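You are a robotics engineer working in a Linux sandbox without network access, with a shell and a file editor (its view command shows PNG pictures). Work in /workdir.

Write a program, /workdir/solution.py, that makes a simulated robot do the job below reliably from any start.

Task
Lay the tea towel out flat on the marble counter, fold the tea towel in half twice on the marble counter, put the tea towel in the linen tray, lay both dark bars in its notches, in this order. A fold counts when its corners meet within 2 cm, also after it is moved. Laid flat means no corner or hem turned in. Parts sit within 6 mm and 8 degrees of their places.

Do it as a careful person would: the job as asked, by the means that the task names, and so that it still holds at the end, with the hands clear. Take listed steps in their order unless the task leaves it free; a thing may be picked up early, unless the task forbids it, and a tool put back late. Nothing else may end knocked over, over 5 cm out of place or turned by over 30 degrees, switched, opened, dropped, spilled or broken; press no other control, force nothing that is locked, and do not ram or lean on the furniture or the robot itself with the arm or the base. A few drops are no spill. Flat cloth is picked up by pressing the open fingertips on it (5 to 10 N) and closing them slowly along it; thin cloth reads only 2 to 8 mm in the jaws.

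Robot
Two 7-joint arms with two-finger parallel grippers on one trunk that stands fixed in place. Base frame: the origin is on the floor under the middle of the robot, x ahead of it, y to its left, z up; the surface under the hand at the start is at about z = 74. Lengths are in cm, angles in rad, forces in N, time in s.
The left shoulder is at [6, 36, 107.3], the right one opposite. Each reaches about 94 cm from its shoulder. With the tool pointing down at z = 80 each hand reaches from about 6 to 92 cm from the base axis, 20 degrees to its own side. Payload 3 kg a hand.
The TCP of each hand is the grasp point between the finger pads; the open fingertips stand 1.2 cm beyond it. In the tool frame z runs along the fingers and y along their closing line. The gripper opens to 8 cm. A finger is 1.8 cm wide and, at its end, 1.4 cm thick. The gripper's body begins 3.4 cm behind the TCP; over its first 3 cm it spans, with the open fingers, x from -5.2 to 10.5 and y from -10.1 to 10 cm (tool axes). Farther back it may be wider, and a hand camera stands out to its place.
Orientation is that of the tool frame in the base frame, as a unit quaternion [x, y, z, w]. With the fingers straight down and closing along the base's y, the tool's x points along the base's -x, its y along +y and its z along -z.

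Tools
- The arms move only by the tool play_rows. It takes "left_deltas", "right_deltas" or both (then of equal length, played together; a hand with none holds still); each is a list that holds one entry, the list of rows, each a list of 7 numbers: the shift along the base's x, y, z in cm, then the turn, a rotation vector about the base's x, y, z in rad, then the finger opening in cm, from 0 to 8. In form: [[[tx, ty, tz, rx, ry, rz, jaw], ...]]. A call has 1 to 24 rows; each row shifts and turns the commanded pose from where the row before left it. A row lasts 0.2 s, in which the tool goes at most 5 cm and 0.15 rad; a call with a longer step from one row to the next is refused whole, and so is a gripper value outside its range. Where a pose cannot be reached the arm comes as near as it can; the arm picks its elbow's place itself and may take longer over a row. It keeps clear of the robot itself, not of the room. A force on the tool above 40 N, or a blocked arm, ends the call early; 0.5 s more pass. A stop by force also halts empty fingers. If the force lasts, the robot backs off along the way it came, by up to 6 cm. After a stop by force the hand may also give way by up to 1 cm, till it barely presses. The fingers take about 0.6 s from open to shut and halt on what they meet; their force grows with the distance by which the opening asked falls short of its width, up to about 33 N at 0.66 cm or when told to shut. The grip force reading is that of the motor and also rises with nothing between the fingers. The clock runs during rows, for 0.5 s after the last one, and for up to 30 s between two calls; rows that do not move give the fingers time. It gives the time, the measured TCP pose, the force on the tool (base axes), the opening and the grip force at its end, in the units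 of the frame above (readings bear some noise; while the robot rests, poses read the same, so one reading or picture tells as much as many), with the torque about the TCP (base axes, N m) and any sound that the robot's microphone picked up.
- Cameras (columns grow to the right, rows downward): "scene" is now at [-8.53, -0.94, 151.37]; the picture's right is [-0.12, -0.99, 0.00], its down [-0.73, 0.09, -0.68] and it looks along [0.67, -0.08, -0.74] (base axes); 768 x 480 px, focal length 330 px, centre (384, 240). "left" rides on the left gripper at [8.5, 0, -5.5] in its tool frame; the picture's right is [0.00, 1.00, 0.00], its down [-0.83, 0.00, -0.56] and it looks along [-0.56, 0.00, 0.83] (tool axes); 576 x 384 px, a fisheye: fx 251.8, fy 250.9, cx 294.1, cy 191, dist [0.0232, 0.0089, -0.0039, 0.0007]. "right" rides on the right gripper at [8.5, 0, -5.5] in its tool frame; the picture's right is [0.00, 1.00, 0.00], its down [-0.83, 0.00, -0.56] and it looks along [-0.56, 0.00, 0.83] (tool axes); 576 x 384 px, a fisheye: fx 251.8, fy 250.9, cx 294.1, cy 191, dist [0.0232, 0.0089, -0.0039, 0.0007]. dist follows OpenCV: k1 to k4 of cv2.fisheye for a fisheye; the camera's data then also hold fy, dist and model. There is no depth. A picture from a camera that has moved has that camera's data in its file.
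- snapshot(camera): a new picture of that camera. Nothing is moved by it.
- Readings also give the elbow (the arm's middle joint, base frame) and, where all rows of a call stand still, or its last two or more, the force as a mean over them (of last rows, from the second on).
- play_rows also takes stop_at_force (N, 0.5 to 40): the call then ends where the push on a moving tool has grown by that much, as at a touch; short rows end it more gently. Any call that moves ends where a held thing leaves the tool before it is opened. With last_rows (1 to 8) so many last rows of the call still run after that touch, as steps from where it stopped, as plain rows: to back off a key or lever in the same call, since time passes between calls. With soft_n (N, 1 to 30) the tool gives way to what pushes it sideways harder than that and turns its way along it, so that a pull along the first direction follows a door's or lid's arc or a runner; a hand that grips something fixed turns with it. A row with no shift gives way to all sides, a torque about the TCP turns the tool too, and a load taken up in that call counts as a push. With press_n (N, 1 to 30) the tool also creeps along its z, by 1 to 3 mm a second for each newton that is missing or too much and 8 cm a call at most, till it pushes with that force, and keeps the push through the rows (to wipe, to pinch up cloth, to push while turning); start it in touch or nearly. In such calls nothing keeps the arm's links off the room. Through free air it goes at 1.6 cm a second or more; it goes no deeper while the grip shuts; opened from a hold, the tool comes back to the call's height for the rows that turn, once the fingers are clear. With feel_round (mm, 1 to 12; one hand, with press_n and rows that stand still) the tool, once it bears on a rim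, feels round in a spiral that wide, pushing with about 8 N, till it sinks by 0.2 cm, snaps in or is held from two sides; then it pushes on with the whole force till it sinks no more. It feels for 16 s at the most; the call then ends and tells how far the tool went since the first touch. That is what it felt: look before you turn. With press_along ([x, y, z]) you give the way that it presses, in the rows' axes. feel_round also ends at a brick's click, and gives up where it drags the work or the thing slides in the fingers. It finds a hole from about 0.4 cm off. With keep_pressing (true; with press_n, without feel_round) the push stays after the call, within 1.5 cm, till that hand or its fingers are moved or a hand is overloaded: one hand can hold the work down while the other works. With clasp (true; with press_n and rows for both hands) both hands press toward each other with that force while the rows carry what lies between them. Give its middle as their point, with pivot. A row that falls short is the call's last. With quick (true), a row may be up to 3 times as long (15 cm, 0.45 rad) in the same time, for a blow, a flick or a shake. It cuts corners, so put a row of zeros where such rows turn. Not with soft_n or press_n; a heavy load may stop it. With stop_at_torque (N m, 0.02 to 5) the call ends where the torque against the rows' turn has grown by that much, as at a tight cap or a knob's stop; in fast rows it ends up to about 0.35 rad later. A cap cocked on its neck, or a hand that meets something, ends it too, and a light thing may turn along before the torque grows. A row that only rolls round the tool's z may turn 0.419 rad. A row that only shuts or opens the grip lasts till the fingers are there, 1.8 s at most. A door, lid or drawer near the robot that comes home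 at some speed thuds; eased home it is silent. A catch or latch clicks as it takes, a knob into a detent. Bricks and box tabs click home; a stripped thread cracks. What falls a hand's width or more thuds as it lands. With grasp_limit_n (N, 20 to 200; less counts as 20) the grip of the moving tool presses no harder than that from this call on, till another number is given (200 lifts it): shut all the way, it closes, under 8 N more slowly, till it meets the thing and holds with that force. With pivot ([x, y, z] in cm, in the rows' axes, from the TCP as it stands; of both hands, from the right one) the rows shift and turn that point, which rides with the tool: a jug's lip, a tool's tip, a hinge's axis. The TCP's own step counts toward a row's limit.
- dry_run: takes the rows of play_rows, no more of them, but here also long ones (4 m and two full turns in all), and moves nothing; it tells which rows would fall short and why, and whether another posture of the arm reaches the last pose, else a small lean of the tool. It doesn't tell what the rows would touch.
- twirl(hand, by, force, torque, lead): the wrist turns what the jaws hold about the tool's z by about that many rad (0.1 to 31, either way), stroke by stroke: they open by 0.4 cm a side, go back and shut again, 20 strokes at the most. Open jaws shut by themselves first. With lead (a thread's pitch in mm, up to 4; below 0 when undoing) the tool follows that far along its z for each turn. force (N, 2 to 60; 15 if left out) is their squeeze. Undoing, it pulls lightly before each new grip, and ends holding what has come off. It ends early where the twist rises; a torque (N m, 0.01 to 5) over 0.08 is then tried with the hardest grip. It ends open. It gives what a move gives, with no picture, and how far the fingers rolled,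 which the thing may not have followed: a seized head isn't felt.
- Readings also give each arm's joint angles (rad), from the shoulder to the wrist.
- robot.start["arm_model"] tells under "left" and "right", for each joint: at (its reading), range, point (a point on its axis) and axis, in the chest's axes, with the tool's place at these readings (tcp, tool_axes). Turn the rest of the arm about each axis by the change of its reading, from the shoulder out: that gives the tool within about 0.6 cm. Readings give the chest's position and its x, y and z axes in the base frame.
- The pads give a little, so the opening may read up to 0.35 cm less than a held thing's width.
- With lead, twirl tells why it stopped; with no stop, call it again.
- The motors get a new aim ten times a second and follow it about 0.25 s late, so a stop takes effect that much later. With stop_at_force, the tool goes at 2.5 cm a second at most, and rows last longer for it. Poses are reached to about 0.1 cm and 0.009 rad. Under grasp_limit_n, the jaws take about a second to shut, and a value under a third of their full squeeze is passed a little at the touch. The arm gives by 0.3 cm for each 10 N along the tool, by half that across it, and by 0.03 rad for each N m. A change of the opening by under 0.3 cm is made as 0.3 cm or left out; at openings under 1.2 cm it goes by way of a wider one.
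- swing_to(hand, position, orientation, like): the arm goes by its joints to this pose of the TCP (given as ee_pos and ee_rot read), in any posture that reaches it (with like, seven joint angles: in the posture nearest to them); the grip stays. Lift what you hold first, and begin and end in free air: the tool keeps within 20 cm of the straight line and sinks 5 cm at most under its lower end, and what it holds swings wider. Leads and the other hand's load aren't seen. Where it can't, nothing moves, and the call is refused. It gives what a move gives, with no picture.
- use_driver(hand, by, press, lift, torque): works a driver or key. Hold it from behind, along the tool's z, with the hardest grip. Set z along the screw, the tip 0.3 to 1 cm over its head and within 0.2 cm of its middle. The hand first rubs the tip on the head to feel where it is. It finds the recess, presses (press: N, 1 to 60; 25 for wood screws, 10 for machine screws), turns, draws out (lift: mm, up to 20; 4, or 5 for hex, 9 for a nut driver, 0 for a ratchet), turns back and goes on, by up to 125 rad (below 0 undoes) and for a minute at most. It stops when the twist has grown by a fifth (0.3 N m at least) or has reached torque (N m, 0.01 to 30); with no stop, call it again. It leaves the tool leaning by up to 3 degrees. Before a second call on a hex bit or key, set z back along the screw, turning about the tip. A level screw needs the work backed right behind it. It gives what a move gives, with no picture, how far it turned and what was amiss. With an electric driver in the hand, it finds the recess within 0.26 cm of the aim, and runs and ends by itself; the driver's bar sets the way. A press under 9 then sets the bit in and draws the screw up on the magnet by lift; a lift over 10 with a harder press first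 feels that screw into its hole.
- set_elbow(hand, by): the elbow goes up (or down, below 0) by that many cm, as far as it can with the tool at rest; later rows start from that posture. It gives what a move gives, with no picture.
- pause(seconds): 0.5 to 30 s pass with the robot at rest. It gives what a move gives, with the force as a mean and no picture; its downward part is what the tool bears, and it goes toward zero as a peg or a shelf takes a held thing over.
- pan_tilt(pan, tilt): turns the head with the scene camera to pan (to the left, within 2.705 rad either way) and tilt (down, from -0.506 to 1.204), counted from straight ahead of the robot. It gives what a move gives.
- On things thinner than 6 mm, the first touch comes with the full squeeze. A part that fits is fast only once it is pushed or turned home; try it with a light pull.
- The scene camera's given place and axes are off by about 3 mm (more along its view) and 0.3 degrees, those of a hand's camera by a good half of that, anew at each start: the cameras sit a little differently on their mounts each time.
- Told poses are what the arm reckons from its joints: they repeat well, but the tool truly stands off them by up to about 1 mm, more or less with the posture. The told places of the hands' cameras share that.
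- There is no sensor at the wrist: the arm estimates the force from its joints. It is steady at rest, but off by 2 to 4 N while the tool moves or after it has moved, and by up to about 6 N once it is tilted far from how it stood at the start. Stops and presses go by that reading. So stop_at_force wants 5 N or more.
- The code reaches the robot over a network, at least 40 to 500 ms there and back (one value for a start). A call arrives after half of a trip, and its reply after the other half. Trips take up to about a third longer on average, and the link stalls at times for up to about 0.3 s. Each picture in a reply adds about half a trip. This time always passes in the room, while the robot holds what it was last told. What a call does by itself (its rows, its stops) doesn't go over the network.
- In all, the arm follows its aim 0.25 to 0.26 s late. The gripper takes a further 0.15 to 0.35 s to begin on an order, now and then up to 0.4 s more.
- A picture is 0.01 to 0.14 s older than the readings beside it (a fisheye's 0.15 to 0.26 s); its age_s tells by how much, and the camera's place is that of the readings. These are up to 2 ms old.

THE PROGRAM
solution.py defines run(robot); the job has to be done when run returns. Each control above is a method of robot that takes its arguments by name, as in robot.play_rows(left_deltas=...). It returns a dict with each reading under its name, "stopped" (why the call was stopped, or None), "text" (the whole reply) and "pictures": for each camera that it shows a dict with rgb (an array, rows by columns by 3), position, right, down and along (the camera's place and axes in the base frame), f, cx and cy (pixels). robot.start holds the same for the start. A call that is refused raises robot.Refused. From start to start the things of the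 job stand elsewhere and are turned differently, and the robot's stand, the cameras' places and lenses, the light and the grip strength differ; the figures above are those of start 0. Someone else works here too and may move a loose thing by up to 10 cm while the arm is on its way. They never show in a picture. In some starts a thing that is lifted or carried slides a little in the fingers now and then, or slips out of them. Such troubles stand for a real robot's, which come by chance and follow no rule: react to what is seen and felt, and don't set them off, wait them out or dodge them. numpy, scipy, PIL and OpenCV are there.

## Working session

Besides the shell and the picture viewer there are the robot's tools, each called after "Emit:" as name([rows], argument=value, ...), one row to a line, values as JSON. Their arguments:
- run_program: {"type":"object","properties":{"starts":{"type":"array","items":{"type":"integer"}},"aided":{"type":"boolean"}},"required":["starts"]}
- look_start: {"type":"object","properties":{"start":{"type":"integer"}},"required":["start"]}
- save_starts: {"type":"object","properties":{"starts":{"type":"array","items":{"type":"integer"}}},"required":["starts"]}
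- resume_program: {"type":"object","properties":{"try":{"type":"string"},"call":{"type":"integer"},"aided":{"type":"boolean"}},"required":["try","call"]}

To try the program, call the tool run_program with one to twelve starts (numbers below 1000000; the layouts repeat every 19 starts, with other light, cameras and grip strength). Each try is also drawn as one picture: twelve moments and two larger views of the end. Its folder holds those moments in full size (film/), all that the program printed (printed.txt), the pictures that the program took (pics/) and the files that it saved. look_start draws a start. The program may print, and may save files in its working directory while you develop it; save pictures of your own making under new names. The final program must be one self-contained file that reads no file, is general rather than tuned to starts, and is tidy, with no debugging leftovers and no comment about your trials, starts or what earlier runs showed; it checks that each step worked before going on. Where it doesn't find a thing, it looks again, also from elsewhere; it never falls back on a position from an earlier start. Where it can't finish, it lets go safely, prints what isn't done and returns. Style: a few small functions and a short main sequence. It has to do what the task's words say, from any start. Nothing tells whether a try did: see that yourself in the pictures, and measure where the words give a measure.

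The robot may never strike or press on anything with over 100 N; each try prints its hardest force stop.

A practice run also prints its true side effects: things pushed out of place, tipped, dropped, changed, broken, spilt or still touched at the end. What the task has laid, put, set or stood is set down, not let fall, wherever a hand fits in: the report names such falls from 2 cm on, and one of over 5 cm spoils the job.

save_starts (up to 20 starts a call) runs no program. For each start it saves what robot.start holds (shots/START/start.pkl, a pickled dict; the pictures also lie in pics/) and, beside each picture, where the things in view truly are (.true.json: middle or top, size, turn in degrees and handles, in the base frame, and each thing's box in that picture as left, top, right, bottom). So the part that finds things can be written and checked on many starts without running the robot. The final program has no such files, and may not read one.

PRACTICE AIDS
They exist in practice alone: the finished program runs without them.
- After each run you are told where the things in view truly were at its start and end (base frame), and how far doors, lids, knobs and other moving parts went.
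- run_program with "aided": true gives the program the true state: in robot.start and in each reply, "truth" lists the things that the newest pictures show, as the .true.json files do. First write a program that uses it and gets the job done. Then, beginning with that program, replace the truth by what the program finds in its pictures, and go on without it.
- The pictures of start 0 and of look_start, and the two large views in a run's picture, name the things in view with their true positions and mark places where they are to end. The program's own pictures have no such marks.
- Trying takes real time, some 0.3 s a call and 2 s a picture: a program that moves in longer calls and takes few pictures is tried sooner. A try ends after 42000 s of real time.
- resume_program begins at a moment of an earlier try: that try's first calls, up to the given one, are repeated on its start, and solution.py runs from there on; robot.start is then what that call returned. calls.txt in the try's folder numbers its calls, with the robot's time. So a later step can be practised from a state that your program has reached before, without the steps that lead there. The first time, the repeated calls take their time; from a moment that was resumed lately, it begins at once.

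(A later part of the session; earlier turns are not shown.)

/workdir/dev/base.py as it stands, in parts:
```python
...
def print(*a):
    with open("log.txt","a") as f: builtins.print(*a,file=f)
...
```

```bash
cd /workdir; cat src/p1_see.py
```

```text
# ---------------------------------------------------------------- seeing

def project(pic, points):
    """Pixel columns and rows of base-frame points."""
    d = points - np.asarray(pic["position"])
    x, y, z = d @ pic["right"], d @ pic["down"], d @ pic["along"]
    r = np.maximum(np.hypot(x, y), 1e-9)
    t = np.arctan2(r, z)
    if "dist" in pic:
        t = t * (1 + sum(k * t ** (2 * i + 2) for i, k in enumerate(pic["dist"])))
    else:
        t = np.tan(np.minimum(t, 1.5))
    return pic["cx"] + pic["f"] * t * x / r, pic["cy"] + pic.get("fy", pic["f"]) * t * y / r


def marble_white(rgb):
    """The log colour of the marble: the brightest large part of a picture."""
    rgb = cv2.blur(rgb.astype("f"), (5, 5))[:260].reshape(-1, 3)
    rgb = rgb[rgb.max(1) < 250]
    least = rgb.min(1)
    return np.log(np.median(rgb[least > np.percentile(least, 88)], 0) + 2)


def balanced(pic, white):
    """The picture with its log colours against the marble's."""
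    return {**pic, "log": (np.log(cv2.GaussianBlur(pic["rgb"].astype("f"), (0, 0), 0.6) + 2) - white).astype("f")}


def colours(pic, points):
    """Brightness, redness and yellowness at a grid of points, and which of them are in view."""
    u, v = project(pic, points)
    r, g, b = np.moveaxis(cv2.remap(pic["log"], u.astype("f"), v.astype("f"), cv2.INTER_LINEAR), -1, 0)
    rows, cols = pic["log"].shape[:2]
    seen = (u > 1) & (u < cols - 2) & (v > 1) & (v < rows - 2)
    if "dist" in pic:
        seen &= (np.hypot(u - pic["cx"], v - pic["cy"]) < 280) & (v < 325)
    return g, r - g, g - b, seen


class Plan:
    """A picture laid out on a level plane, with rows along x and columns along y."""

    def __init__(self, pic, low, high, z=TOP + 0.1, res=5):
        self.low, self.res = np.array(low, float), res
        self.x, self.y = np.meshgrid(*[np.arange(a, b, 1 / res) for a, b in zip(low, high)], indexing="ij")
        points = np.stack([self.x, self.y, np.full_like(self.x, z)], -1)
        self.light, self.red, self.yellow, self.seen = colours(pic, points)

    def at(self, image, points):
        return ndimage.map_coordinates(image, ((points - self.low) * self.res).T, order=1, mode="nearest")

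    def points(self, mask):
        return np.stack([self.x[mask], self.y[mask]], -1)

    def grown(self, mask, width):
        n = int(width * self.res) | 1
        return cv2.dilate(mask.astype("u1"), cv2.getStructuringElement(cv2.MORPH_ELLIPSE, (n, n))) > 0

    def opened(self, mask, width):
        return self.grown(~self.grown(~mask, width), width)

    def closed(self, mask, width):
        return ~self.opened(~mask, width)


def largest(mask):
    labels, count = ndimage.label(mask)
    return labels == 1 + np.argmax(np.bincount(labels.ravel(), minlength=2)[1:]) if count else mask


class Cloth(Plan):
    """A plan of the towel: tone runs from 0 (no cloth) to 1 (red check), mask is its outline."""

    def __init__(self, pic, counter, z=TOP + 0.1):
        super().__init__(pic, (counter.front - 10, counter.left - 110), (counter.front + 50, counter.left + 6), z)
        beside = (self.x < counter.front + 0.3) | (self.y > counter.left - 0.3)
        checks = self.opened((self.red > 0.55) & (self.yellow < 0.25) & self.seen & ~beside, 0.5)
        near = self.grown(largest(self.grown(checks, 5)), 4.5)
        tint = self.red + 0.8 * self.yellow
        marble = (self.seen & ~near & ~beside & (np.abs(tint) < 0.15) & (self.light > -1.2)).astype("f")
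        spread = lambda image: cv2.GaussianBlur(image, (0, 0), 4 * self.res)
        tint = tint - spread(tint * marble) / (spread(marble) + 1e-4)
        self.tone = (np.log1p(np.clip(tint, 0, 1) / 0.1) / np.log1p(10)).astype("f")
        dull = self.light + self.red < np.where(beside, -0.5, -1.0)
        other = ((self.yellow > np.where(beside, 0.14, 0.2)) | dull) & (self.red < 0.7)
        self.tone[~self.seen | ~near | self.opened(other, 0.3)] = 0
        body = self.opened((self.tone > 0.36) & (self.red > self.yellow) & ~beside, 0.5)
        self.mask = ndimage.binary_fill_holes(largest(self.opened(self.closed(body, 2.4), 1.0)))


def check_pattern(p, q, reds, firsts=(1.32, 1.615)):
    """The tone at p along the long hem and q along the short hem from a corner.

    reds tells for both hems whether the first stripe across them is a red one.
    """
    a, b = [0.5 + (0.5 - red) * np.tanh(2.7 * np.sin(np.pi * (np.maximum(s, 0.5) - first) / STRIPE))
            for s, red, first in zip((p, q), reds, firsts)]
    inside = (1 + np.tanh(p / 0.2)) * (1 + np.tanh(q / 0.2)) / 4
    return inside * np.minimum(0.22 + 0.3 * (a + b) + 0.4 * a * b, 1)


def corner_weight(p, q):
    """How much each spot round a corner counts: most of all the bare marble next to it."""
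    edge = np.minimum(p, q)
    weight = (edge > -2) * (np.maximum(p, q) < 5.2) * np.exp(-(p * p + q * q) / 25) * np.where(edge < -0.3, 2, 1)
    return weight / weight.sum()


Corner = namedtuple("Corner", "at long short misfit")


def fit_corner(cloth, at, long, short, reds):
    """Refine a corner's place and the directions of its hems against the check pattern."""
    p, q = np.mgrid[-1.9:5.2:0.25, -1.9:5.2:0.25].reshape(2, -1)
    model, weight = check_pattern(p, q, reds), corner_weight(p, q)
    spots = lambda s: s[:2] + np.outer(p, s[2:4]) + np.outer(q, s[4:])

    def residual(s):
        error = cloth.at(cloth.tone, spots(s)) - model
        stretch = [np.hypot(*s[2:4]) - 1, np.hypot(*s[4:]) - 1, 0.15 * s[2:4] @ s[4:]]
        return np.r_[np.sqrt(weight) * (error - np.clip(weight @ error, -0.1, 0.1)), 0.3 * np.array(stretch)]

    s = least_squares(residual, np.r_[at, long, short], x_scale=[1, 1, .2, .2, .2, .2], max_nfev=25).x
    unseen = weight @ (1 - cloth.at(cloth.seen.astype("f"), spots(s)))
    return Corner(s[:2], unit(s[2:4]), unit(s[4:]), np.linalg.norm(residual(s)) + 0.3 * unseen)


def find_corners(cloth, limit):
    """The towel's corners that lie open on the marble, the clearest first."""
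    offsets = np.moveaxis(np.mgrid[-7:7.01:2 / cloth.res, -7:7.01:2 / cloth.res], 0, -1)
    small = cv2.GaussianBlur(cloth.tone, (0, 0), 1)[::2, ::2]
    blur = lambda image, kernel: cv2.filter2D(image, -1, kernel.astype("f"), borderType=cv2.BORDER_CONSTANT)
    hems = [np.array([way(a), way(a + span)]) for a in range(0, 360, 10) for span in (78, 98)]
    fits = []
    for reds in product((0, 1), repeat=2):
        errors = []
        for hem in hems:
            p, q = np.moveaxis(offsets @ np.linalg.inv(hem), -1, 0)
            model, weight = check_pattern(p, q, reds, (1.47, 1.47)), corner_weight(p, q)
            errors.append(blur(small ** 2, weight) - 2 * blur(small, weight * model) + (weight * model ** 2).sum())
        error, best = np.min(errors, 0), np.argmin(errors, 0)
        dips = np.argwhere((error == ndimage.minimum_filter(error, 5)) & (error < 0.035))
        for dip in sorted(dips, key=lambda d: error[tuple(d)])[:4]:
            at, (u, v) = cloth.low + dip * 2 / cloth.res, hems[best[tuple(dip)]]
            fits += [fit_corner(cloth, at, u, v, reds), fit_corner(cloth, at, v, u, reds[::-1])]
    corners = []
    for fit in sorted(fits, key=lambda c: c.misfit):
        if fit.misfit < limit and all(np.linalg.norm(fit.at - c.at) > 4 for c in corners):
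            corners.append(fit)
    return corners


def lies_on_top(cloth, corner):
    """Whether the checks run on unbroken along a corner's long hem, as they do where no other layer covers it."""
    def follow(reds):
        shape, misfits = np.r_[corner.at, corner.long, corner.short, np.zeros(4)], []
        for reach in range(6, 19, 3):
            p, q = np.mgrid[0.3:reach:0.3, 0.3:5:0.3].reshape(2, -1)
            model, basis = check_pattern(p, q, reds), np.c_[p ** 0, p, q, p * p / 100, p * q / 100]

            def residual(s):
                error = cloth.at(cloth.tone, basis @ s.reshape(5, 2)) - model
                stretch = np.array([np.hypot(*s[2:4]), np.hypot(*s[4:6])]) - 1
                return np.r_[(error - error.mean()) / np.sqrt(p.size), 0.3 * stretch, 0.02 * s[6:]]

            shape = least_squares(residual, shape, x_scale=[1, 1, .1, .1, .2, .2, 1, 1, 1, 1], max_nfev=15).x
            misfits.append(np.linalg.norm(residual(shape)))
        return misfits

    return min(map(follow, product((0, 1), repeat=2)))[-1] < 0.115


def tip_of(cloth, outward):
    """The middle of the towel 3 cm short of its farthest point in a direction, and the area of its last 5 cm."""
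    points = cloth.points(cloth.opened(cloth.mask, 2))
    depth = (points @ outward).max() - points @ outward
    band = points[np.abs(depth - 3) < 1]
    aside = np.abs((band - points[depth.argmin()]) @ left_of(outward))
    return band[aside < aside.min() + 6].mean(0), (depth < 5).sum() / cloth.res ** 2


def outermost(cloth):
    """How far the folded towel's layers reach toward the robot and to the right, at that corner."""
    points = cloth.points(cloth.mask)
    return np.percentile(points[np.linalg.norm(points - points[points.sum(1).argmin()], axis=1) < 6], 1, axis=0)


def outline(cloth, beyond=0.0):
    """The towel's corners, from straight lines along its four sides where they lie past x = beyond."""
    body = cloth.closed(cloth.mask, 6)
    rim = cloth.points(body & cloth.grown(~body, 0.6))
    box, lines = cv2.boxPoints(cv2.minAreaRect(rim.astype("f"))), []
    for a, b in zip(box, np.roll(box, -1, 0)):
        along, across = ((rim - (a + b) / 2) @ v for v in (unit(b - a), left_of(unit(b - a))))
        side = rim[(np.abs(along) < np.linalg.norm(b - a) / 2 - 2) & (np.abs(across) < 3.5) & (rim[:, 0] > beyond)]
        if len(side) < 10:
            raise Trouble("the towel is out of shape")
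        u, v, x, y = cv2.fitLine(side.astype("f"), cv2.DIST_L1, 0, 0.01, 0.001).ravel()
        lines.append([-v, u, v * x - u * y])
    meets = np.cross(lines, np.roll(lines, 1, 0)).astype(float)
    return meets[:, :2] / meets[:, 2:]


def in_order(quad, ahead):
    """A quadrangle's near left, near right, far right and far left corner, as seen looking along ahead."""
    ways = np.array([way(heading(ahead) + turn) for turn in (135, -135, -45, 45)])
    return quad[np.argmax(ways @ np.array([unit(corner - quad.mean(0)) for corner in quad]).T, 1)]


def sides(quad):
    return np.linalg.norm(quad - np.roll(quad, -1, 0), axis=1)


def check_size(quad, length, width, slack):
    if (np.abs(sides(quad) - [length, width] * 2).reshape(2, 2) > slack).any():
        raise Trouble("the towel is out of shape")
    return quad


Sheet = namedtuple("Sheet", "at misfit flaw reds")


def whole_pattern(p, q, reds):
    """The tone at p along the towel's length and q along its width from its middle."""
    a, b = [0.5 + (0.5 - red) * np.tanh(2.7 * np.sin(np.pi * s / STRIPE)) for s, red in zip((p, q), reds)]
    inside = (1 + np.tanh((LONG / 2 - np.abs(p)) / 0.2)) * (1 + np.tanh((SHORT / 2 - np.abs(q)) / 0.2)) / 4
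    return inside * np.minimum(0.22 + 0.3 * (a + b) + 0.4 * a * b, 1)


def fit_checks(cloth, guess, p, q, reds=None, front=0.0, back=np.inf):
    """Bend a grid of the towel's check pattern, from guessed places, on to the cloth between two values of x.

    The result gives the places of the pattern's points, the mean and the worst misfit, and which stripes are red.
    """
    terms = lambda p, q: np.polynomial.legendre.legvander2d(np.divide(p, LONG / 2), np.divide(q, SHORT / 2), (6, 5))
    basis, orders = terms(p, q).reshape(p.size, -1), np.add.outer(range(7), range(6)).ravel()

    def refine(shape, reds, order, blur):
        tone = cv2.GaussianBlur(cloth.tone, (0, 0), blur * cloth.res)
        model = ndimage.gaussian_filter(whole_pattern(p, q, reds), blur / 0.4).ravel()
        slopes = np.gradient(tone, 1 / cloth.res)
        stiffness = np.tile(np.where(orders > order, 1e6, 1 + orders ** 2 / 4), 2)
        for _ in range(12):
            spots = basis @ shape
            on_top = spots[:, 0] > front
            error = (model - cloth.at(tone, spots)) * on_top
            slope = np.hstack([basis * (cloth.at(s, spots) * on_top)[:, None] for s in slopes])
            shape = shape + np.linalg.solve(slope.T @ slope + np.diag(stiffness), slope.T @ error).reshape(2, -1).T
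        return error.std(), shape, reds, (error * (spots[:, 0] < back)).reshape(p.shape)

    start = np.linalg.lstsq(basis, guess(p.ravel(), q.ravel()), rcond=None)[0]
    fit = min((refine(start, these, 2, 0.5) for these in ([reds] if reds else product((0, 1), repeat=2))),
              key=lambda f: f[0])
    for order, blur in ((4, 0.5), (11, 0.2)):
        fit = refine(fit[1], fit[2], order, blur)
    misfit, shape, reds, error = fit
    flaw = np.sqrt(ndimage.gaussian_filter(error ** 2, 1.5).max())
    return Sheet(lambda p, q: (terms(p, q) @ shape).squeeze(), misfit, flaw, reds)


def even(middle, ways):
    """The places of a pattern that lies evenly, with the towel's middle at a place and p and q along two ways."""
    return lambda p, q: middle + np.c_[p, q] @ np.array(ways)


def fit_sheet(cloth, site):
    """The pattern of the spread towel, with p to the left and q to the back; a far hem with no room may be uneven."""
    quad = check_size(in_order(outline(cloth), way(0)), LONG, SHORT, 7)
    back, room = lengthwise(quad), site.back - site.front - SHORT + 1.5
    guess = even(np.average(quad, 0, (1, 1, 3, 3)) - SHORT / 4 * back, [(quad[3] - quad[2]) / LONG, back])
    return fit_checks(cloth, guess, *np.mgrid[-23.2:23.3:0.4, -18.2:18.3:0.4], None,
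                      site.front + 0.6, site.back + 2 * room)


def fit_end(cloth, sheet, side):
    """The pattern along the spread towel's left (1) or right (-1) hem, refined in a close picture."""
    p, q = np.mgrid[13:23.3:0.4, -12:12.1:0.4]
    return fit_checks(cloth, sheet.at, side * p, q, sheet.reds)


def lengthwise(quad):
    """The way from a quadrangle's near side to its far one."""
    return unit(quad[2:].sum(0) - quad[:2].sum(0))


def fit_pack(cloth, quad):
    """The pattern of the twice folded towel's top layer, with p and q toward its near left corner."""
    ways = np.array([-lengthwise(quad), left_of(lengthwise(quad))])
    return fit_checks(cloth, even(quad.mean(0) - (LONG / 4, SHORT / 4) @ ways, ways), *np.mgrid[2:21.7:0.4, 2:16.5:0.4])


def fit_top(cloth, reds, outer):
    """The pattern of the twice folded towel's top layer, next to the outermost point of its open corner."""
    guess = even(outer + (SHORT / 2 + 0.4, LONG / 2 + 0.6), [way(-90), way(180)])
    return fit_checks(cloth, guess, *np.mgrid[13:22:0.4, 9:17:0.4], reds)


def fit_flap(cloth, reds):
    """The pattern of the once folded towel's top layer."""
    quad = check_size(in_order(outline(cloth), way(0)), LONG, SHORT / 2, 4)
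    guess = even(quad[2:].mean(0), [unit(quad[3] - quad[2]), lengthwise(quad)])
    return fit_checks(cloth, guess, *np.mgrid[-21.7:21.8:0.4, -15.5:-3:0.4], reds)


def inset_corners(inset):
    """The p and q of the near left, near right, far right and far left corner, so far inside of both hems."""
    return np.array([1, -1, -1, 1]) * (LONG / 2 - inset), np.array([-1, -1, 1, 1]) * (SHORT / 2 - inset)


def sheet_corners(sheet, inset=0.0):
    return sheet.at(*inset_corners(inset))


def skew(sheet):
    """How far the far hem lies to the left of the near one."""
    near_left, near_right, far_right, far_left = sheet_corners(sheet)
    excess = np.linalg.norm(near_right - far_left) - np.linalg.norm(near_left - far_right)
    return excess * np.hypot(LONG, SHORT) / LONG / 2


def lacking_skew(sheet):
    """How much farther left the far hem belongs; the weave leans one way, and the stripes tell which face is up."""
    return SKEW[sheet.reds[0] == sheet.reds[1]] - skew(sheet)


def unevenness(cloth, sheet, front, waves):
    """The worst sign of a crease, a turned-in corner or a turned-in hem: below 1 on a towel that lies flat.

    Each gentle wave that it is known to have may shorten its sides.
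    """
    quad, tips = sheet_corners(sheet), 1.6 * sheet_corners(sheet, 3) - 0.6 * sheet_corners(sheet, 7)
    blunt = 6 * np.sqrt(2) - np.linalg.norm(quad - sheet_corners(sheet, 6), axis=1)
    bare = (1 - cloth.at(cloth.tone, tips) / whole_pattern(*inset_corners(0.6), sheet.reds)) * (tips[:, 0] > front)
    return max(sheet.flaw / 0.26, *blunt / 0.85, *bare / 0.7, *([LONG, SHORT] * 2 - sides(quad) - 0.8 * waves))
```

```bash
cd /workdir; cat dev/spy.py; cat dev/swq.py; cat dev/build.sh; ls dev
```

```text
# ---- dev wrapper
import builtins, os, sys, traceback, json
START = int(os.getcwd().split("start")[-1]) if "start" in os.getcwd() else 0
def log(*a):
    with open("log.txt", "a") as f: builtins.print(*a, file=f)
def print(*a):
    log("**", *a)
R = lambda v, n=1: str(np.round(np.asarray(v, float), n).tolist()).replace(", ", ",")
class Spy:
    def __init__(s, robot): s.r = robot; s.start = robot.start; s.Refused = robot.Refused; s.n = 0; s.seen = {}; s.truth = robot.start.get("truth")
    def __getattr__(s, name):
        def f(**k):
            r = getattr(s.r, name)(**k); s.n += 1
            who = ">".join(fr.name for fr in traceback.extract_stack()[:-1] if fr.filename == f.__code__.co_filename and fr.name not in ("run", "_run", "play", "trial", "stow_towel", "g", "pinch_corner", "<listcomp>", "<dictcomp>", "<module>"))
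            line = f"{s.n} [{r.get('t', 0):.0f}] {who}"
            if name == "snapshot": line += " " + k["camera"]
            else:
                for h in HANDS:
                    if h + "_deltas" in k: line += f" {h[0].upper()}{R(r[h + '_ee_pos'])} F{np.round(r[h + '_force']).astype(int).tolist()} o{r[h + '_opening']}".replace(", ", ",")
                for h in HANDS:
                    if h + "_deltas" in k or k.get("hand") == h: line += f" J{h[0]}{R(r[h + '_joint angles'])}"
                if r.get("stopped"): line += " STOP " + r["stopped"][:70]
                short = [x for x in r.get("text", "").split("\n") if " short" in x or "reach" in x]
                if short: line += " SHORT " + " ".join(short)[:400]
            s.truth = r.get("truth") or s.truth
            new = {}
            for t in r.get("truth") or []:
                if t["name"] == "tea towel": new["T"] = f"{t['own_corners']} {t['lies_open']} {t['top_z']}".replace(", ", ",")
                if t["name"] == "linen tray" and "centre" in t: new["Y"] = R(t["centre"] + [t["yaw"]])
                if t["name"] == "dark bar": new["B"] = (new.get("B", "") + " " + R(t["centre"] + [t["yaw"], t["tilt"]])).strip()
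            for key, v in new.items():
                if v != s.seen.get(key): line += f"\n      {key} " + v
                s.seen[key] = v
            log(line)
            return r
        return f
_find = find_corners
def find_corners(cloth, limit=0.2):
    cs = _find(cloth, 0.14)
    log("   corners", [(np.round(c.at, 1).tolist(), round(heading(c.long)), round(heading(c.short)), round(float(c.misfit), 3)) for c in cs[:6]])
    return [c for c in cs if c.misfit < limit]
def spied(name, show, only=lambda caller: True):
    inner = globals()[name]
    def g(*a, **k):
        r = inner(*a, **k)
        if only(sys._getframe(1).f_code.co_name): log("   " + name, show(r, *a))
        return r
    globals()[name] = g
P = lambda p: p and R(np.r_[p.at, p.angle], 2)
spied("in_order", lambda q, *a: f"{R(q)} sides {R(sides(q))}")
spied("find_boxes", lambda r, pic, c, box: f"{box.size} {box.bottom} " + " ".join(map(P, r)))
spied("fit_box", lambda r, *a: P(r), lambda caller: caller != "find_boxes")
spied("bar_shift", lambda r, *a: r and round(r, 2))
spied("lies_on_top", lambda r, *a: r)
spied("survey", lambda r, *a: R(r))
spied("fit_sheet", lambda r, *a: f"U {unevenness(a[0], r, a[1].front + .5, 0):.2f} skew {skew(r):.2f} std {r.misfit:.3f} flaw {r.flaw:.2f} tips {R(8.49 - np.linalg.norm(sheet_corners(r) - sheet_corners(r, 6), axis=1))} sides {R(sides(sheet_corners(r)))} quad {R(sheet_corners(r))}")
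_run = globals().get("run")
def run(robot):
    try: (globals().get("trial") or _run)(Spy(robot))
    except Exception:
        log("** " + traceback.format_exc()[-400:].replace("\n", " "))
spied("fit_pack", lambda r, *a: f"std {r.misfit:.3f} flaw {r.flaw:.2f}")
_fp = fit_pack
def fit_pack(cloth, quad):
    top = _fp(cloth, quad)
    log("   pack", R(top.at(LONG / 2, SHORT / 2) - quad[0]), R(top.at(LONG / 2, 0) - quad[1]))
    return top
def _truth(robot):
    return np.array([t for t in robot.truth if t["name"] == "tea towel"][0]["own_corners"])
_fo, _pd, _wm, _sc, _ft, _hm = fold_once, pdist, with_mate, see_corners, fit_top, hem_middle
def fold_once(arms, site, sheet):
    global ORDER, ROBOT
    ROBOT = arms.robot
    if ROBOT.truth:
        S = _truth(ROBOT); A, B = S[:, 0].argsort()[:2], S[:, 0].argsort()[2:]
        nl, nr = A[np.argsort(-S[A, 1])]; fl, fr = B[np.argsort(-S[B, 1])]; ORDER = [fr, nr, nl, fl]
        log("   flat", R(S[ORDER]), sheet.reds)
    return _fo(arms, site, sheet)
def see_corners(arms, site, z):
    c = _sc(arms, site, z)
    if ROBOT.truth: log("   peek", "strip" if z < TOP + .5 else "swing", R(_truth(ROBOT)[ORDER]), R(arms.at("left")), R(outermost(c), 2))
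    return c
def pdist(points):
    log("   gap", round(_pd(points).max(), 2), R(points, 2)); return _pd(points)
spied("with_mate", lambda r, *a: R(r, 2))
spied("fit_top", lambda r, *a: f"{r.misfit:.3f}")
spied("hem_middle", lambda r, sheet, side: f"{side} {R(r.at, 2)}", lambda c: True)
_cs = check_stowed
def check_stowed(arms, site):
    try: _cs(arms, site)
    finally:
        if ROBOT.truth: log("   peek tray", R(_truth(ROBOT)[ORDER]), "[0,0,0] [0,0]")
_pat = pat
def pat(arms, hand, quad, z):
    def say(w):
        if ROBOT.truth:
            T = _truth(ROBOT)[ORDER]; log("   pat", hand, w, R(T[:, 2] - z + .3), round(_pd(T[:, :2]).max(), 2), round(_pd(T).max(), 2), R(T[3, :2] - quad[0]))
    say("before"); _pat(arms, hand, quad, z); say("after")
import sys,glob,re,numpy as np
sp=lambda T,n=3:np.linalg.norm((T[:,None]-T)[...,:n],axis=2).max()
for run in sys.argv[1:]:
  for d in sorted(glob.glob(f'runs/{int(run):03d}_start*')):
    print(d[5:]); t=''; hm={}; sk=''; ft=''
    for l in open(d+'/log.txt'):
        w=l.split()
        if l[0].isdigit() and w[1]!='[0]': t=w[1]
        if l.startswith('**'): print('  ',t,l.strip()[:150])
        if l.startswith('   fit_sheet'): sk='U %s skew %s'%(w[2],w[4])
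        if l.startswith('   flat'): S=np.array(eval(w[1]))
        if l.startswith('   hem_middle'): hm[int(w[1])]=eval(w[2])
        if l.startswith('   fit_top'): print('        fit',w[1],end='')
        if l.startswith('   gap'): print(' GAP',w[1])
        if l.startswith('   peek'):
            P=np.array(eval(w[2]))
            if w[1]=='strip': print('  ',t,sk,'aim L %+.2f R %+.2f'%(hm[1][0]-S[2:,0].mean(),hm[-1][0]-S[:2,0].mean()),' L',(P[3]-P[2]).round(1)[:2],'R',(P[0]-P[1]).round(1)[:2]); continue
            print('     %-6s split %+.1f,%+.1f mid %+.1f,%+.1f low %+.1f,%+.1f z %s  %.1f/%.1f'%(w[1],*(P[2]-P[3])[:2],*(P[2:].mean(0)-P[:2].mean(0))[:2],*(P[0]-P[1])[:2],(P[:,2]-74).round(1),sp(P,2),sp(P)),end='\n' if w[1]=='tray' else '')
#!/bin/bash
# build.sh [experiment]  -> solution.py ; "final" leaves the wrapper out
cd /workdir
if [ "$1" = final ]; then cat src/p*.py > solution.py; else cat src/p*.py dev/spy.py ${1:+dev/$1.py} > solution.py; fi
python -m py_compile solution.py && wc -l solution.py
S.py
b1.py
b2.py
b3.py
base.py
build.sh
c1.py
c2.py
c3.py
chir.py
cq.py
crop.py
droop.py
dry.py
e1.py
e10.py
e2.py
e3.py
e4.py
e5.py
e6.py
e7.py
e8.py
e9.py
ed.py
endv.py
f1.py
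f1q.py
f2.py
f2q.py
f3.py
f4.py
f5.py
f6.py
f7.py
f8.py
f9.py
f9q.py
film.py
flats.pkl
flats.py
fq.py
g1.py
g2.py
g3.py
g4.py
gapq.py
gapq2.py
h1.py
h2.py
h3.py
h4.py
hang.py
hangq.py
i1.py
i2.py
i3.py
j.py
jj.py
jq.py
jsite.py
jv.sh
jview.py
k1.py
l9.npy
lapq.py
lapq2.py
last.py
layq.py
lays.py
ll.sh
m1q.py
mate2.py
mateq.py
off1.py
off2.py
off3.py
off4.py
off5.py
off6.py
off7.py
off8.py
packv.py
pics.py
pinches.py
pq.py
pstat.py
qq.py
r1.py
rawv.py
sheet.py
sites.py
skq.py
smoke.py
smoke2.py
smoke3.py
smoke4.py
spy.py
stops.py
story.py
stripv.py
swe.py
swq.py
t1.py
t2.py
t3.py
t4.py
t5.py
t_bar.py
t_card.py
t_corner.py
t_ear.py
t_ear2.py
t_ear3.py
t_ear4.py
t_edge.py
t_end.py
t_front.py
t_l9.py
t_layers.py
t_left.py
t_lies.py
t_lies2.py
t_pack.py
t_rows.py
t_sheet.py
t_sheet2.py
t_sheet3.py
t_shift.py
t_top.py
t_tray.py
tails.py
tips.py
tonev.py
tools.py
trayc.py
trayv.py
tri.py
triq.py
trq.py
tt.py
tuckq.py
tv.py
tv.sh
var.sh
x1.py
x10.py
x11.py
x12.py
x13.py
x14.py
x2.py
x3.py
x4.py
x5.py
x6.py
x7.py
x8.py
x9.py
z1.py
zc.py
zq.py
```

```bash
cd /workdir; for s in 573 576; do echo == $s; cat runs/095_start$s/printed.txt; grep -n -i "force\|stop" runs/095_start$s/calls.txt | grep -v stop_at_force | head -10; done; head -5 runs/095_start576/calls.txt; ls runs/095_start576
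```

```text
== 573
Opening the towel again: its corners do not meet
Starting over with the towel: stopped in row 3 (left hand): the held thing left the tool
Laying a bar again: something is in the fingers' way
The towel lies folded in the tray, under both bars.
== 576
Looking at the bars again: the right hand has lost what it held
The towel lies folded in the tray, under both bars.
1 0.1 s snapshot
2 2.3 s play_rows
3 3.5 s pause
4 3.7 s snapshot
5 3.9 s snapshot
calls.txt
film
film.png
pics
printed.txt
solution.py
```

```bash
cd /workdir; cat > dev/redq.py <<'E'
import sys,glob,re,numpy as np
rows=[]
for run in sys.argv[1:]:
  for d in sorted(glob.glob(f'runs/{int(run):03d}_start*')):
    try: L=open(d+'/log.txt').read().split('\n')
    except: continue
    hm={}; reds=None; n=0
    for l in L:
        w=l.split()
        if l.startswith('   fit_sheet'): U,sk=float(w[2]),float(w[4])
        if l.startswith('   flat'): S=np.array(eval(w[1])); reds=''.join(w[2:]); n+=1
        if l.startswith('   hem_middle'): hm[int(w[1])]=eval(w[2])
        if l.startswith('   peek strip'):
            P=np.array(eval(w[2]))
            rows.append((reds,d[5:],n,U,sk,hm[1][0]-S[2:,0].mean(),hm[-1][0]-S[:2,0].mean(),*(P[3]-P[2])[:2],*(P[0]-P[1])[:2]))
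for r in sorted(rows): print(r[0],r[1],r[2],'U %.2f sk %+.2f aim %+.2f %+.2f  L %+.1f %+.1f  R %+.1f %+.1f'%r[3:])
for k in sorted({r[0] for r in rows}):
    A=np.array([r[3:] for r in rows if r[0]==k]); print(k,len(A),np.median(A,0).round(2),A.std(0).round(2))
E
python3 dev/redq.py 79 80 81 82 83 84 86 87 88 89 91 92 93 94
```

```text
Traceback (most recent call last):
  File "/workdir/dev/redq.py", line 15, in <module>
    rows.append((reds,d[5:],n,U,sk,hm[1][0]-S[2:,0].mean(),hm[-1][0]-S[:2,0].mean(),*(P[3]-P[2])[:2],*(P[0]-P[1])[:2]))
                                   ~~^^^
KeyError: 1
```

```bash
cd /workdir; sed -i "s/if l.startswith('   peek strip'):/if l.startswith('   peek strip') and len(hm)==2:/" dev/redq.py; python3 dev/redq.py 79 80 81 82 83 84 86 87 88 89 91 92 93 94; for r in 082 083 084 086 087 088 089; do f=$(ls -d runs/${r}_* | head -1); echo $r $(grep -h "np.array(\[0, 4\])" $f/solution.py) $(grep -h "^SKEW" $f/solution.py | cut -c1-20); done
```

```text
(0,0) 086_start482 2 U 1.07 sk +1.50 aim -0.11 -0.04  L -0.5 +1.6  R +0.1 +0.3
(0,0) 088_start514 2 U 1.36 sk +1.62 aim -0.06 -0.27  L -0.1 +1.9  R -1.4 +1.0
(0,1) 088_start501 1 U 1.05 sk +1.95 aim +0.13 -0.46  L -1.3 +0.0  R +0.0 -0.4
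(0,1) 088_start501 2 U 1.03 sk +1.81 aim +0.22 -0.31  L -1.3 -0.4  R +0.4 -0.5
(0,1) 088_start501 3 U 0.98 sk +1.82 aim +0.06 -0.34  L -1.7 -0.4  R +0.4 -0.5
(1,0) 082_start323 1 U 0.84 sk +1.65 aim +0.24 -0.60  L +0.2 +0.0  R -0.3 -0.2
(1,0) 082_start324 1 U 1.04 sk +2.06 aim +0.05 -0.33  L +0.2 +0.2  R -0.3 +0.0
(1,0) 082_start326 1 U 0.97 sk +1.75 aim -0.36 -0.29  L +0.0 +0.4  R +0.1 -0.2
(1,0) 082_start328 1 U 0.61 sk +1.76 aim +0.52 -0.26  L +0.4 +0.1  R -0.1 -0.1
(1,0) 082_start334 1 U 0.65 sk +1.66 aim -0.03 -0.06  L +0.2 +0.7  R -0.1 +0.2
(1,0) 082_start336 1 U 0.77 sk +1.66 aim -0.04 +0.09  L -0.1 +0.4  R +0.1 +0.0
(1,0) 082_start339 1 U 0.89 sk +1.92 aim +0.30 -0.35  L +0.4 -0.2  R +0.0 -0.8
(1,0) 082_start339 2 U 0.80 sk +1.71 aim +0.17 -0.02  L +0.2 +0.4  R +0.6 +0.0
(1,0) 082_start341 1 U 1.05 sk +1.82 aim +0.02 -0.56  L +0.1 -0.2  R -0.1 -0.8
(1,0) 083_start342 1 U 0.73 sk +1.66 aim -0.15 -0.36  L -0.2 +0.2  R -0.3 -0.1
(1,0) 083_start343 1 U 1.14 sk +1.36 aim -0.35 -0.54  L -0.1 +0.0  R -0.3 -0.4
(1,0) 083_start346 1 U 0.82 sk +1.28 aim +0.11 +0.09  L +0.1 -0.2  R +0.1 -0.2
(1,0) 083_start347 1 U 0.74 sk +1.70 aim +0.35 -0.19  L +0.4 +0.1  R -0.3 +0.0
(1,0) 083_start348 1 U 0.59 sk +1.12 aim +0.25 -0.46  L +0.3 +0.1  R +0.5 -0.7
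(1,0) 083_start354 1 U 0.86 sk +1.55 aim -0.12 -0.54  L +0.2 +0.4  R -0.5 -0.1
(1,0) 083_start357 1 U 0.70 sk +1.38 aim -0.31 -0.37  L +0.2 +0.3  R -0.1 -0.1
(1,0) 083_start359 1 U 0.74 sk +1.84 aim +0.34 -0.30  L +0.3 -0.1  R -0.2 -0.1
(1,0) 084_start361 1 U 1.01 sk +1.54 aim -0.07 -0.55  L +0.4 +0.2  R -0.1 -0.1
(1,0) 084_start364 1 U 0.69 sk +1.63 aim +0.25 -0.48  L +0.3 +0.1  R +0.2 -0.2
(1,0) 084_start364 2 U 0.73 sk +1.71 aim +0.16 -0.35  L +0.1 +0.3  R +0.1 +0.4
(1,0) 084_start366 1 U 0.73 sk +1.53 aim +0.17 -0.23  L +0.3 +0.1  R +0.1 +0.0
(1,0) 084_start367 1 U 0.90 sk +1.84 aim +0.74 -0.46  L +0.2 +0.3  R -0.5 -0.2
(1,0) 084_start367 2 U 0.72 sk +1.42 aim +0.41 -0.48  L +0.3 +0.4  R -0.5 +0.2
(1,0) 084_start370 1 U 1.22 sk +1.85 aim +0.04 -1.21  L +0.3 -0.4  R -0.3 -0.6
(1,0) 084_start375 1 U 1.00 sk +1.56 aim -0.06 -0.44  L +0.1 +0.1  R -0.1 -0.3
(1,0) 084_start376 1 U 0.69 sk +1.21 aim +0.26 -0.20  L +0.3 +0.0  R +0.2 +0.1
(1,0) 084_start393 1 U 0.90 sk +1.78 aim -0.10 -0.44  L -0.1 +0.2  R +0.1 -0.1
(1,0) 086_start400 1 U 0.94 sk +1.35 aim +0.36 -0.30  L +0.2 -0.1  R -0.2 -0.5
(1,0) 086_start408 1 U 1.36 sk +2.15 aim -0.12 -1.47  L +0.5 -0.1  R +0.0 +0.0
(1,0) 086_start412 1 U 1.01 sk +1.87 aim +0.28 -0.51  L +0.4 -0.1  R -0.4 -0.2
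(1,0) 086_start419 1 U 0.64 sk +1.72 aim +0.31 -0.38  L +0.1 -0.1  R +0.5 -0.5
(1,0) 086_start425 1 U 0.92 sk +1.61 aim +0.26 -0.34  L +0.1 -0.3  R +0.2 -0.2
(1,0) 086_start427 1 U 1.07 sk +2.03 aim -0.20 -1.90  L +0.2 +0.0  R -0.4 -1.1
(1,0) 086_start438 1 U 0.88 sk +1.59 aim +0.18 -0.16  L +0.1 -0.1  R -0.3 -0.1
(1,0) 086_start444 1 U 0.62 sk +1.63 aim +0.10 -0.21  L +0.2 +0.0  R -0.3 -0.4
(1,0) 086_start482 1 U 0.80 sk +1.32 aim +0.35 -0.43  L +0.3 +0.0  R +0.1 -0.9
(1,0) 088_start494 1 U 0.78 sk +1.46 aim +0.07 -0.37  L +0.1 -0.2  R -0.2 -0.2
(1,0) 088_start494 2 U 0.68 sk +1.48 aim +0.24 -0.19  L +0.3 +0.3  R +0.0 +0.4
(1,0) 088_start502 2 U 0.75 sk +1.52 aim -0.01 -0.35  L +0.4 +0.2  R +0.0 +0.0
(1,0) 088_start503 1 U 1.33 sk +1.86 aim -0.06 -1.58  L +0.4 +0.2  R +0.1 -0.6
(1,0) 088_start507 1 U 0.76 sk +2.18 aim +0.01 -0.18  L +0.1 +0.2  R -0.2 -0.2
(1,0) 088_start510 1 U 1.14 sk +1.87 aim -0.18 -0.42  L -0.2 +0.0  R +0.2 -0.5
(1,0) 088_start514 1 U 0.91 sk +1.54 aim -0.08 -0.53  L -1.2 -0.3  R +0.1 -1.2
(1,0) 088_start520 1 U 0.88 sk +1.69 aim +0.23 -0.28  L +0.3 +0.3  R -0.2 -0.2
(1,0) 088_start539 1 U 1.22 sk +1.69 aim +0.02 -0.50  L +0.3 +0.0  R -0.6 -0.3
(1,0) 089_start309 1 U 0.75 sk +1.66 aim +0.28 -0.34  L +0.1 +0.1  R -0.1 -0.2
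(1,0) 089_start309 2 U 0.52 sk +1.62 aim +0.36 -0.17  L +0.2 +0.4  R +0.1 +0.3
(1,0) 089_start345 2 U 0.81 sk +1.44 aim +0.49 -0.51  L +0.4 +0.5  R -0.3 +0.0
(1,0) 089_start351 1 U 1.04 sk +2.02 aim +0.03 -0.87  L +0.2 +0.1  R +0.0 -0.8
(1,0) 089_start351 2 U 1.25 sk +2.23 aim +0.44 -0.59  L +0.2 +0.1  R +0.2 -0.2
(1,0) 089_start374 1 U 0.60 sk +1.88 aim +0.38 -0.30  L +0.0 +0.3  R +0.1 +0.1
(1,0) 089_start374 2 U 0.68 sk +1.70 aim +0.40 -0.04  L +0.1 +0.3  R +0.3 +0.3
(1,0) 089_start505 1 U 0.68 sk +1.74 aim +0.21 -0.11  L +0.0 +0.3  R +0.0 -0.1
(1,0) 089_start505 2 U 0.71 sk +1.75 aim +0.10 -0.13  L -0.2 +0.5  R +0.1 +0.3
(1,0) 089_start509 1 U 0.52 sk +1.91 aim +0.47 -0.49  L +0.4 +0.1  R +0.1 -0.5
(1,0) 089_start509 2 U 0.86 sk +1.72 aim +0.26 -0.78  L +0.1 +0.4  R -0.5 -0.8
(1,1) 082_start330 1 U 1.06 sk +1.58 aim -0.70 +0.10  L -1.6 +1.9  R +0.3 +0.2
(1,1) 082_start332 1 U 1.21 sk +1.16 aim -1.58 -2.32  L -2.6 -0.2  R -3.1 -0.5
(1,1) 082_start338 1 U 1.23 sk +1.78 aim -0.11 -0.33  L -0.4 +1.2  R +0.4 +0.1
(1,1) 082_start341 2 U 1.00 sk +1.86 aim -0.19 -0.08  L +0.3 +0.6  R +0.8 +0.7
(1,1) 083_start344 1 U 1.02 sk +1.50 aim +0.18 +0.01  L +0.0 +0.6  R +0.0 +0.5
(1,1) 083_start345 1 U 0.66 sk +1.95 aim -0.04 -0.26  L +0.1 +1.0  R +0.1 +0.2
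(1,1) 083_start351 1 U 0.41 sk +1.99 aim -0.22 -1.71  L -0.1 +0.9  R +0.0 +0.5
(1,1) 084_start362 1 U 0.68 sk +1.99 aim +0.06 -0.07  L +0.2 +1.0  R -0.3 +0.9
(1,1) 084_start371 1 U 0.91 sk +1.99 aim +0.03 -0.12  L +0.3 +0.7  R +0.1 +0.3
(1,1) 084_start374 1 U 0.66 sk +1.85 aim -0.02 -0.11  L +0.1 +0.8  R +0.1 +0.6
(1,1) 086_start406 1 U 1.02 sk +1.84 aim -0.50 -0.46  L -0.7 +1.5  R +0.3 +0.2
(1,1) 086_start446 1 U 0.81 sk +1.53 aim -0.17 -0.84  L -0.4 +0.7  R -0.1 +0.4
(1,1) 086_start446 2 U 0.56 sk +1.86 aim -0.47 -1.15  L -0.2 +1.0  R +0.1 +0.4
(1,1) 088_start505 1 U 0.88 sk +1.81 aim -0.09 +0.00  L +0.0 +0.8  R +0.0 +0.2
(1,1) 088_start509 2 U 0.72 sk +1.52 aim -0.03 -0.21  L -1.3 +1.1  R +0.4 +0.0
(1,1) 089_start330 1 U 0.85 sk -0.03 aim -0.04 +0.36  L -0.1 +1.0  R +0.1 +0.4
(1,1) 089_start330 2 U 1.16 sk +0.24 aim +0.29 +0.18  L +0.4 +0.4  R +0.1 +0.2
(1,1) 089_start338 1 U 0.75 sk -0.80 aim +0.31 -0.26  L +0.3 -0.2  R -0.2 -0.3
(1,1) 089_start338 2 U 1.25 sk -0.46 aim -0.02 -0.22  L +0.2 +0.1  R +0.1 -0.4
(1,1) 089_start344 1 U 0.72 sk +0.75 aim +0.15 -0.18  L -0.2 +0.6  R +0.1 +0.3
(1,1) 089_start362 1 U 0.62 sk +0.05 aim -0.06 -0.15  L -1.0 +1.4  R +0.0 +0.0
(1,1) 089_start371 1 U 0.71 sk +0.82 aim +0.25 -0.05  L +0.2 +0.3  R +0.2 +0.2
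(1,1) 089_start371 2 U 0.72 sk +0.20 aim +0.05 -0.09  L -0.1 +0.3  R +0.0 +0.0
(1,1) 089_start446 1 U 0.42 sk +0.99 aim -0.11 -0.50  L -0.2 +0.6  R +0.3 +0.3
(1,1) 089_start446 2 U 0.40 sk +0.97 aim -2.69 -3.08  L +0.1 +0.5  R +0.2 +0.3
(0,0) 2 [ 1.22  1.56 -0.08 -0.15 -0.3   1.75 -0.65  0.65] [0.15 0.06 0.03 0.12 0.2  0.15 0.75 0.35]
(0,1) 3 [ 1.03  1.82  0.13 -0.34 -1.3  -0.4   0.4  -0.5 ] [0.03 0.06 0.07 0.06 0.19 0.19 0.19 0.05]
(1,0) 56 [ 0.8   1.69  0.17 -0.36  0.2   0.1  -0.05 -0.2 ] [0.2  0.23 0.23 0.37 0.25 0.23 0.26 0.36]
(1,1) 25 [ 0.75  1.52 -0.04 -0.18 -0.1   0.7   0.1   0.2 ] [0.25 0.83 0.63 0.79 0.69 0.48 0.67 0.31]
082 at, behind = sheet.at([side __pycache__ dev keep old pics runs sheet_old.txt shots solution.py src start0 v (LONG / 2 - 2.5)] __pycache__ dev keep old pics runs sheet_old.txt shots solution.py src start0 v 2, np.array([0, 4]) + 0.1 __pycache__ dev keep old pics runs sheet_old.txt shots solution.py src start0 v side - 0.1) SKEW = 1.9
083 at, behind = sheet.at([side __pycache__ dev keep old pics runs sheet_old.txt shots solution.py src start0 v (LONG / 2 - 2.5)] __pycache__ dev keep old pics runs sheet_old.txt shots solution.py src start0 v 2, np.array([0, 4]) + 0.1 __pycache__ dev keep old pics runs sheet_old.txt shots solution.py src start0 v side - 0.1) SKEW = 1.9
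084 at, behind = sheet.at([side __pycache__ dev keep old pics runs sheet_old.txt shots solution.py src start0 v (LONG / 2 - 2.5)] __pycache__ dev keep old pics runs sheet_old.txt shots solution.py src start0 v 2, np.array([0, 4]) + 0.1 __pycache__ dev keep old pics runs sheet_old.txt shots solution.py src start0 v side - 0.1) SKEW = 1.9
086 at, behind = sheet.at([side __pycache__ dev keep old pics runs sheet_old.txt shots solution.py src start0 v (LONG / 2 - 2.5)] __pycache__ dev keep old pics runs sheet_old.txt shots solution.py src start0 v 2, np.array([0, 4]) + 0.1 __pycache__ dev keep old pics runs sheet_old.txt shots solution.py src start0 v side - 0.1) SKEW = 1.9
087 at, behind = sheet.at([side __pycache__ dev keep old pics runs sheet_old.txt shots solution.py src start0 v (LONG / 2 - 2.5)] __pycache__ dev keep old pics runs sheet_old.txt shots solution.py src start0 v 2, np.array([0, 4]) + 0.1 __pycache__ dev keep old pics runs sheet_old.txt shots solution.py src start0 v side - 0.1) SKEW = 1.9
088 at, behind = sheet.at([side __pycache__ dev keep old pics runs sheet_old.txt shots solution.py src start0 v (LONG / 2 - 2.5)] __pycache__ dev keep old pics runs sheet_old.txt shots solution.py src start0 v 2, np.array([0, 4]) + 0.1 __pycache__ dev keep old pics runs sheet_old.txt shots solution.py src start0 v side - 0.1) SKEW = 1.9
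089 at, behind = sheet.at([side __pycache__ dev keep old pics runs sheet_old.txt shots solution.py src start0 v (LONG / 2 - 2.5)] __pycache__ dev keep old pics runs sheet_old.txt shots solution.py src start0 v 2, np.array([0, 4]) + 0.22 __pycache__ dev keep old pics runs sheet_old.txt shots solution.py src start0 v side + 0.06) SKEW = (1.9, 0.4) SKEW = (1.9, (-0.5,
```

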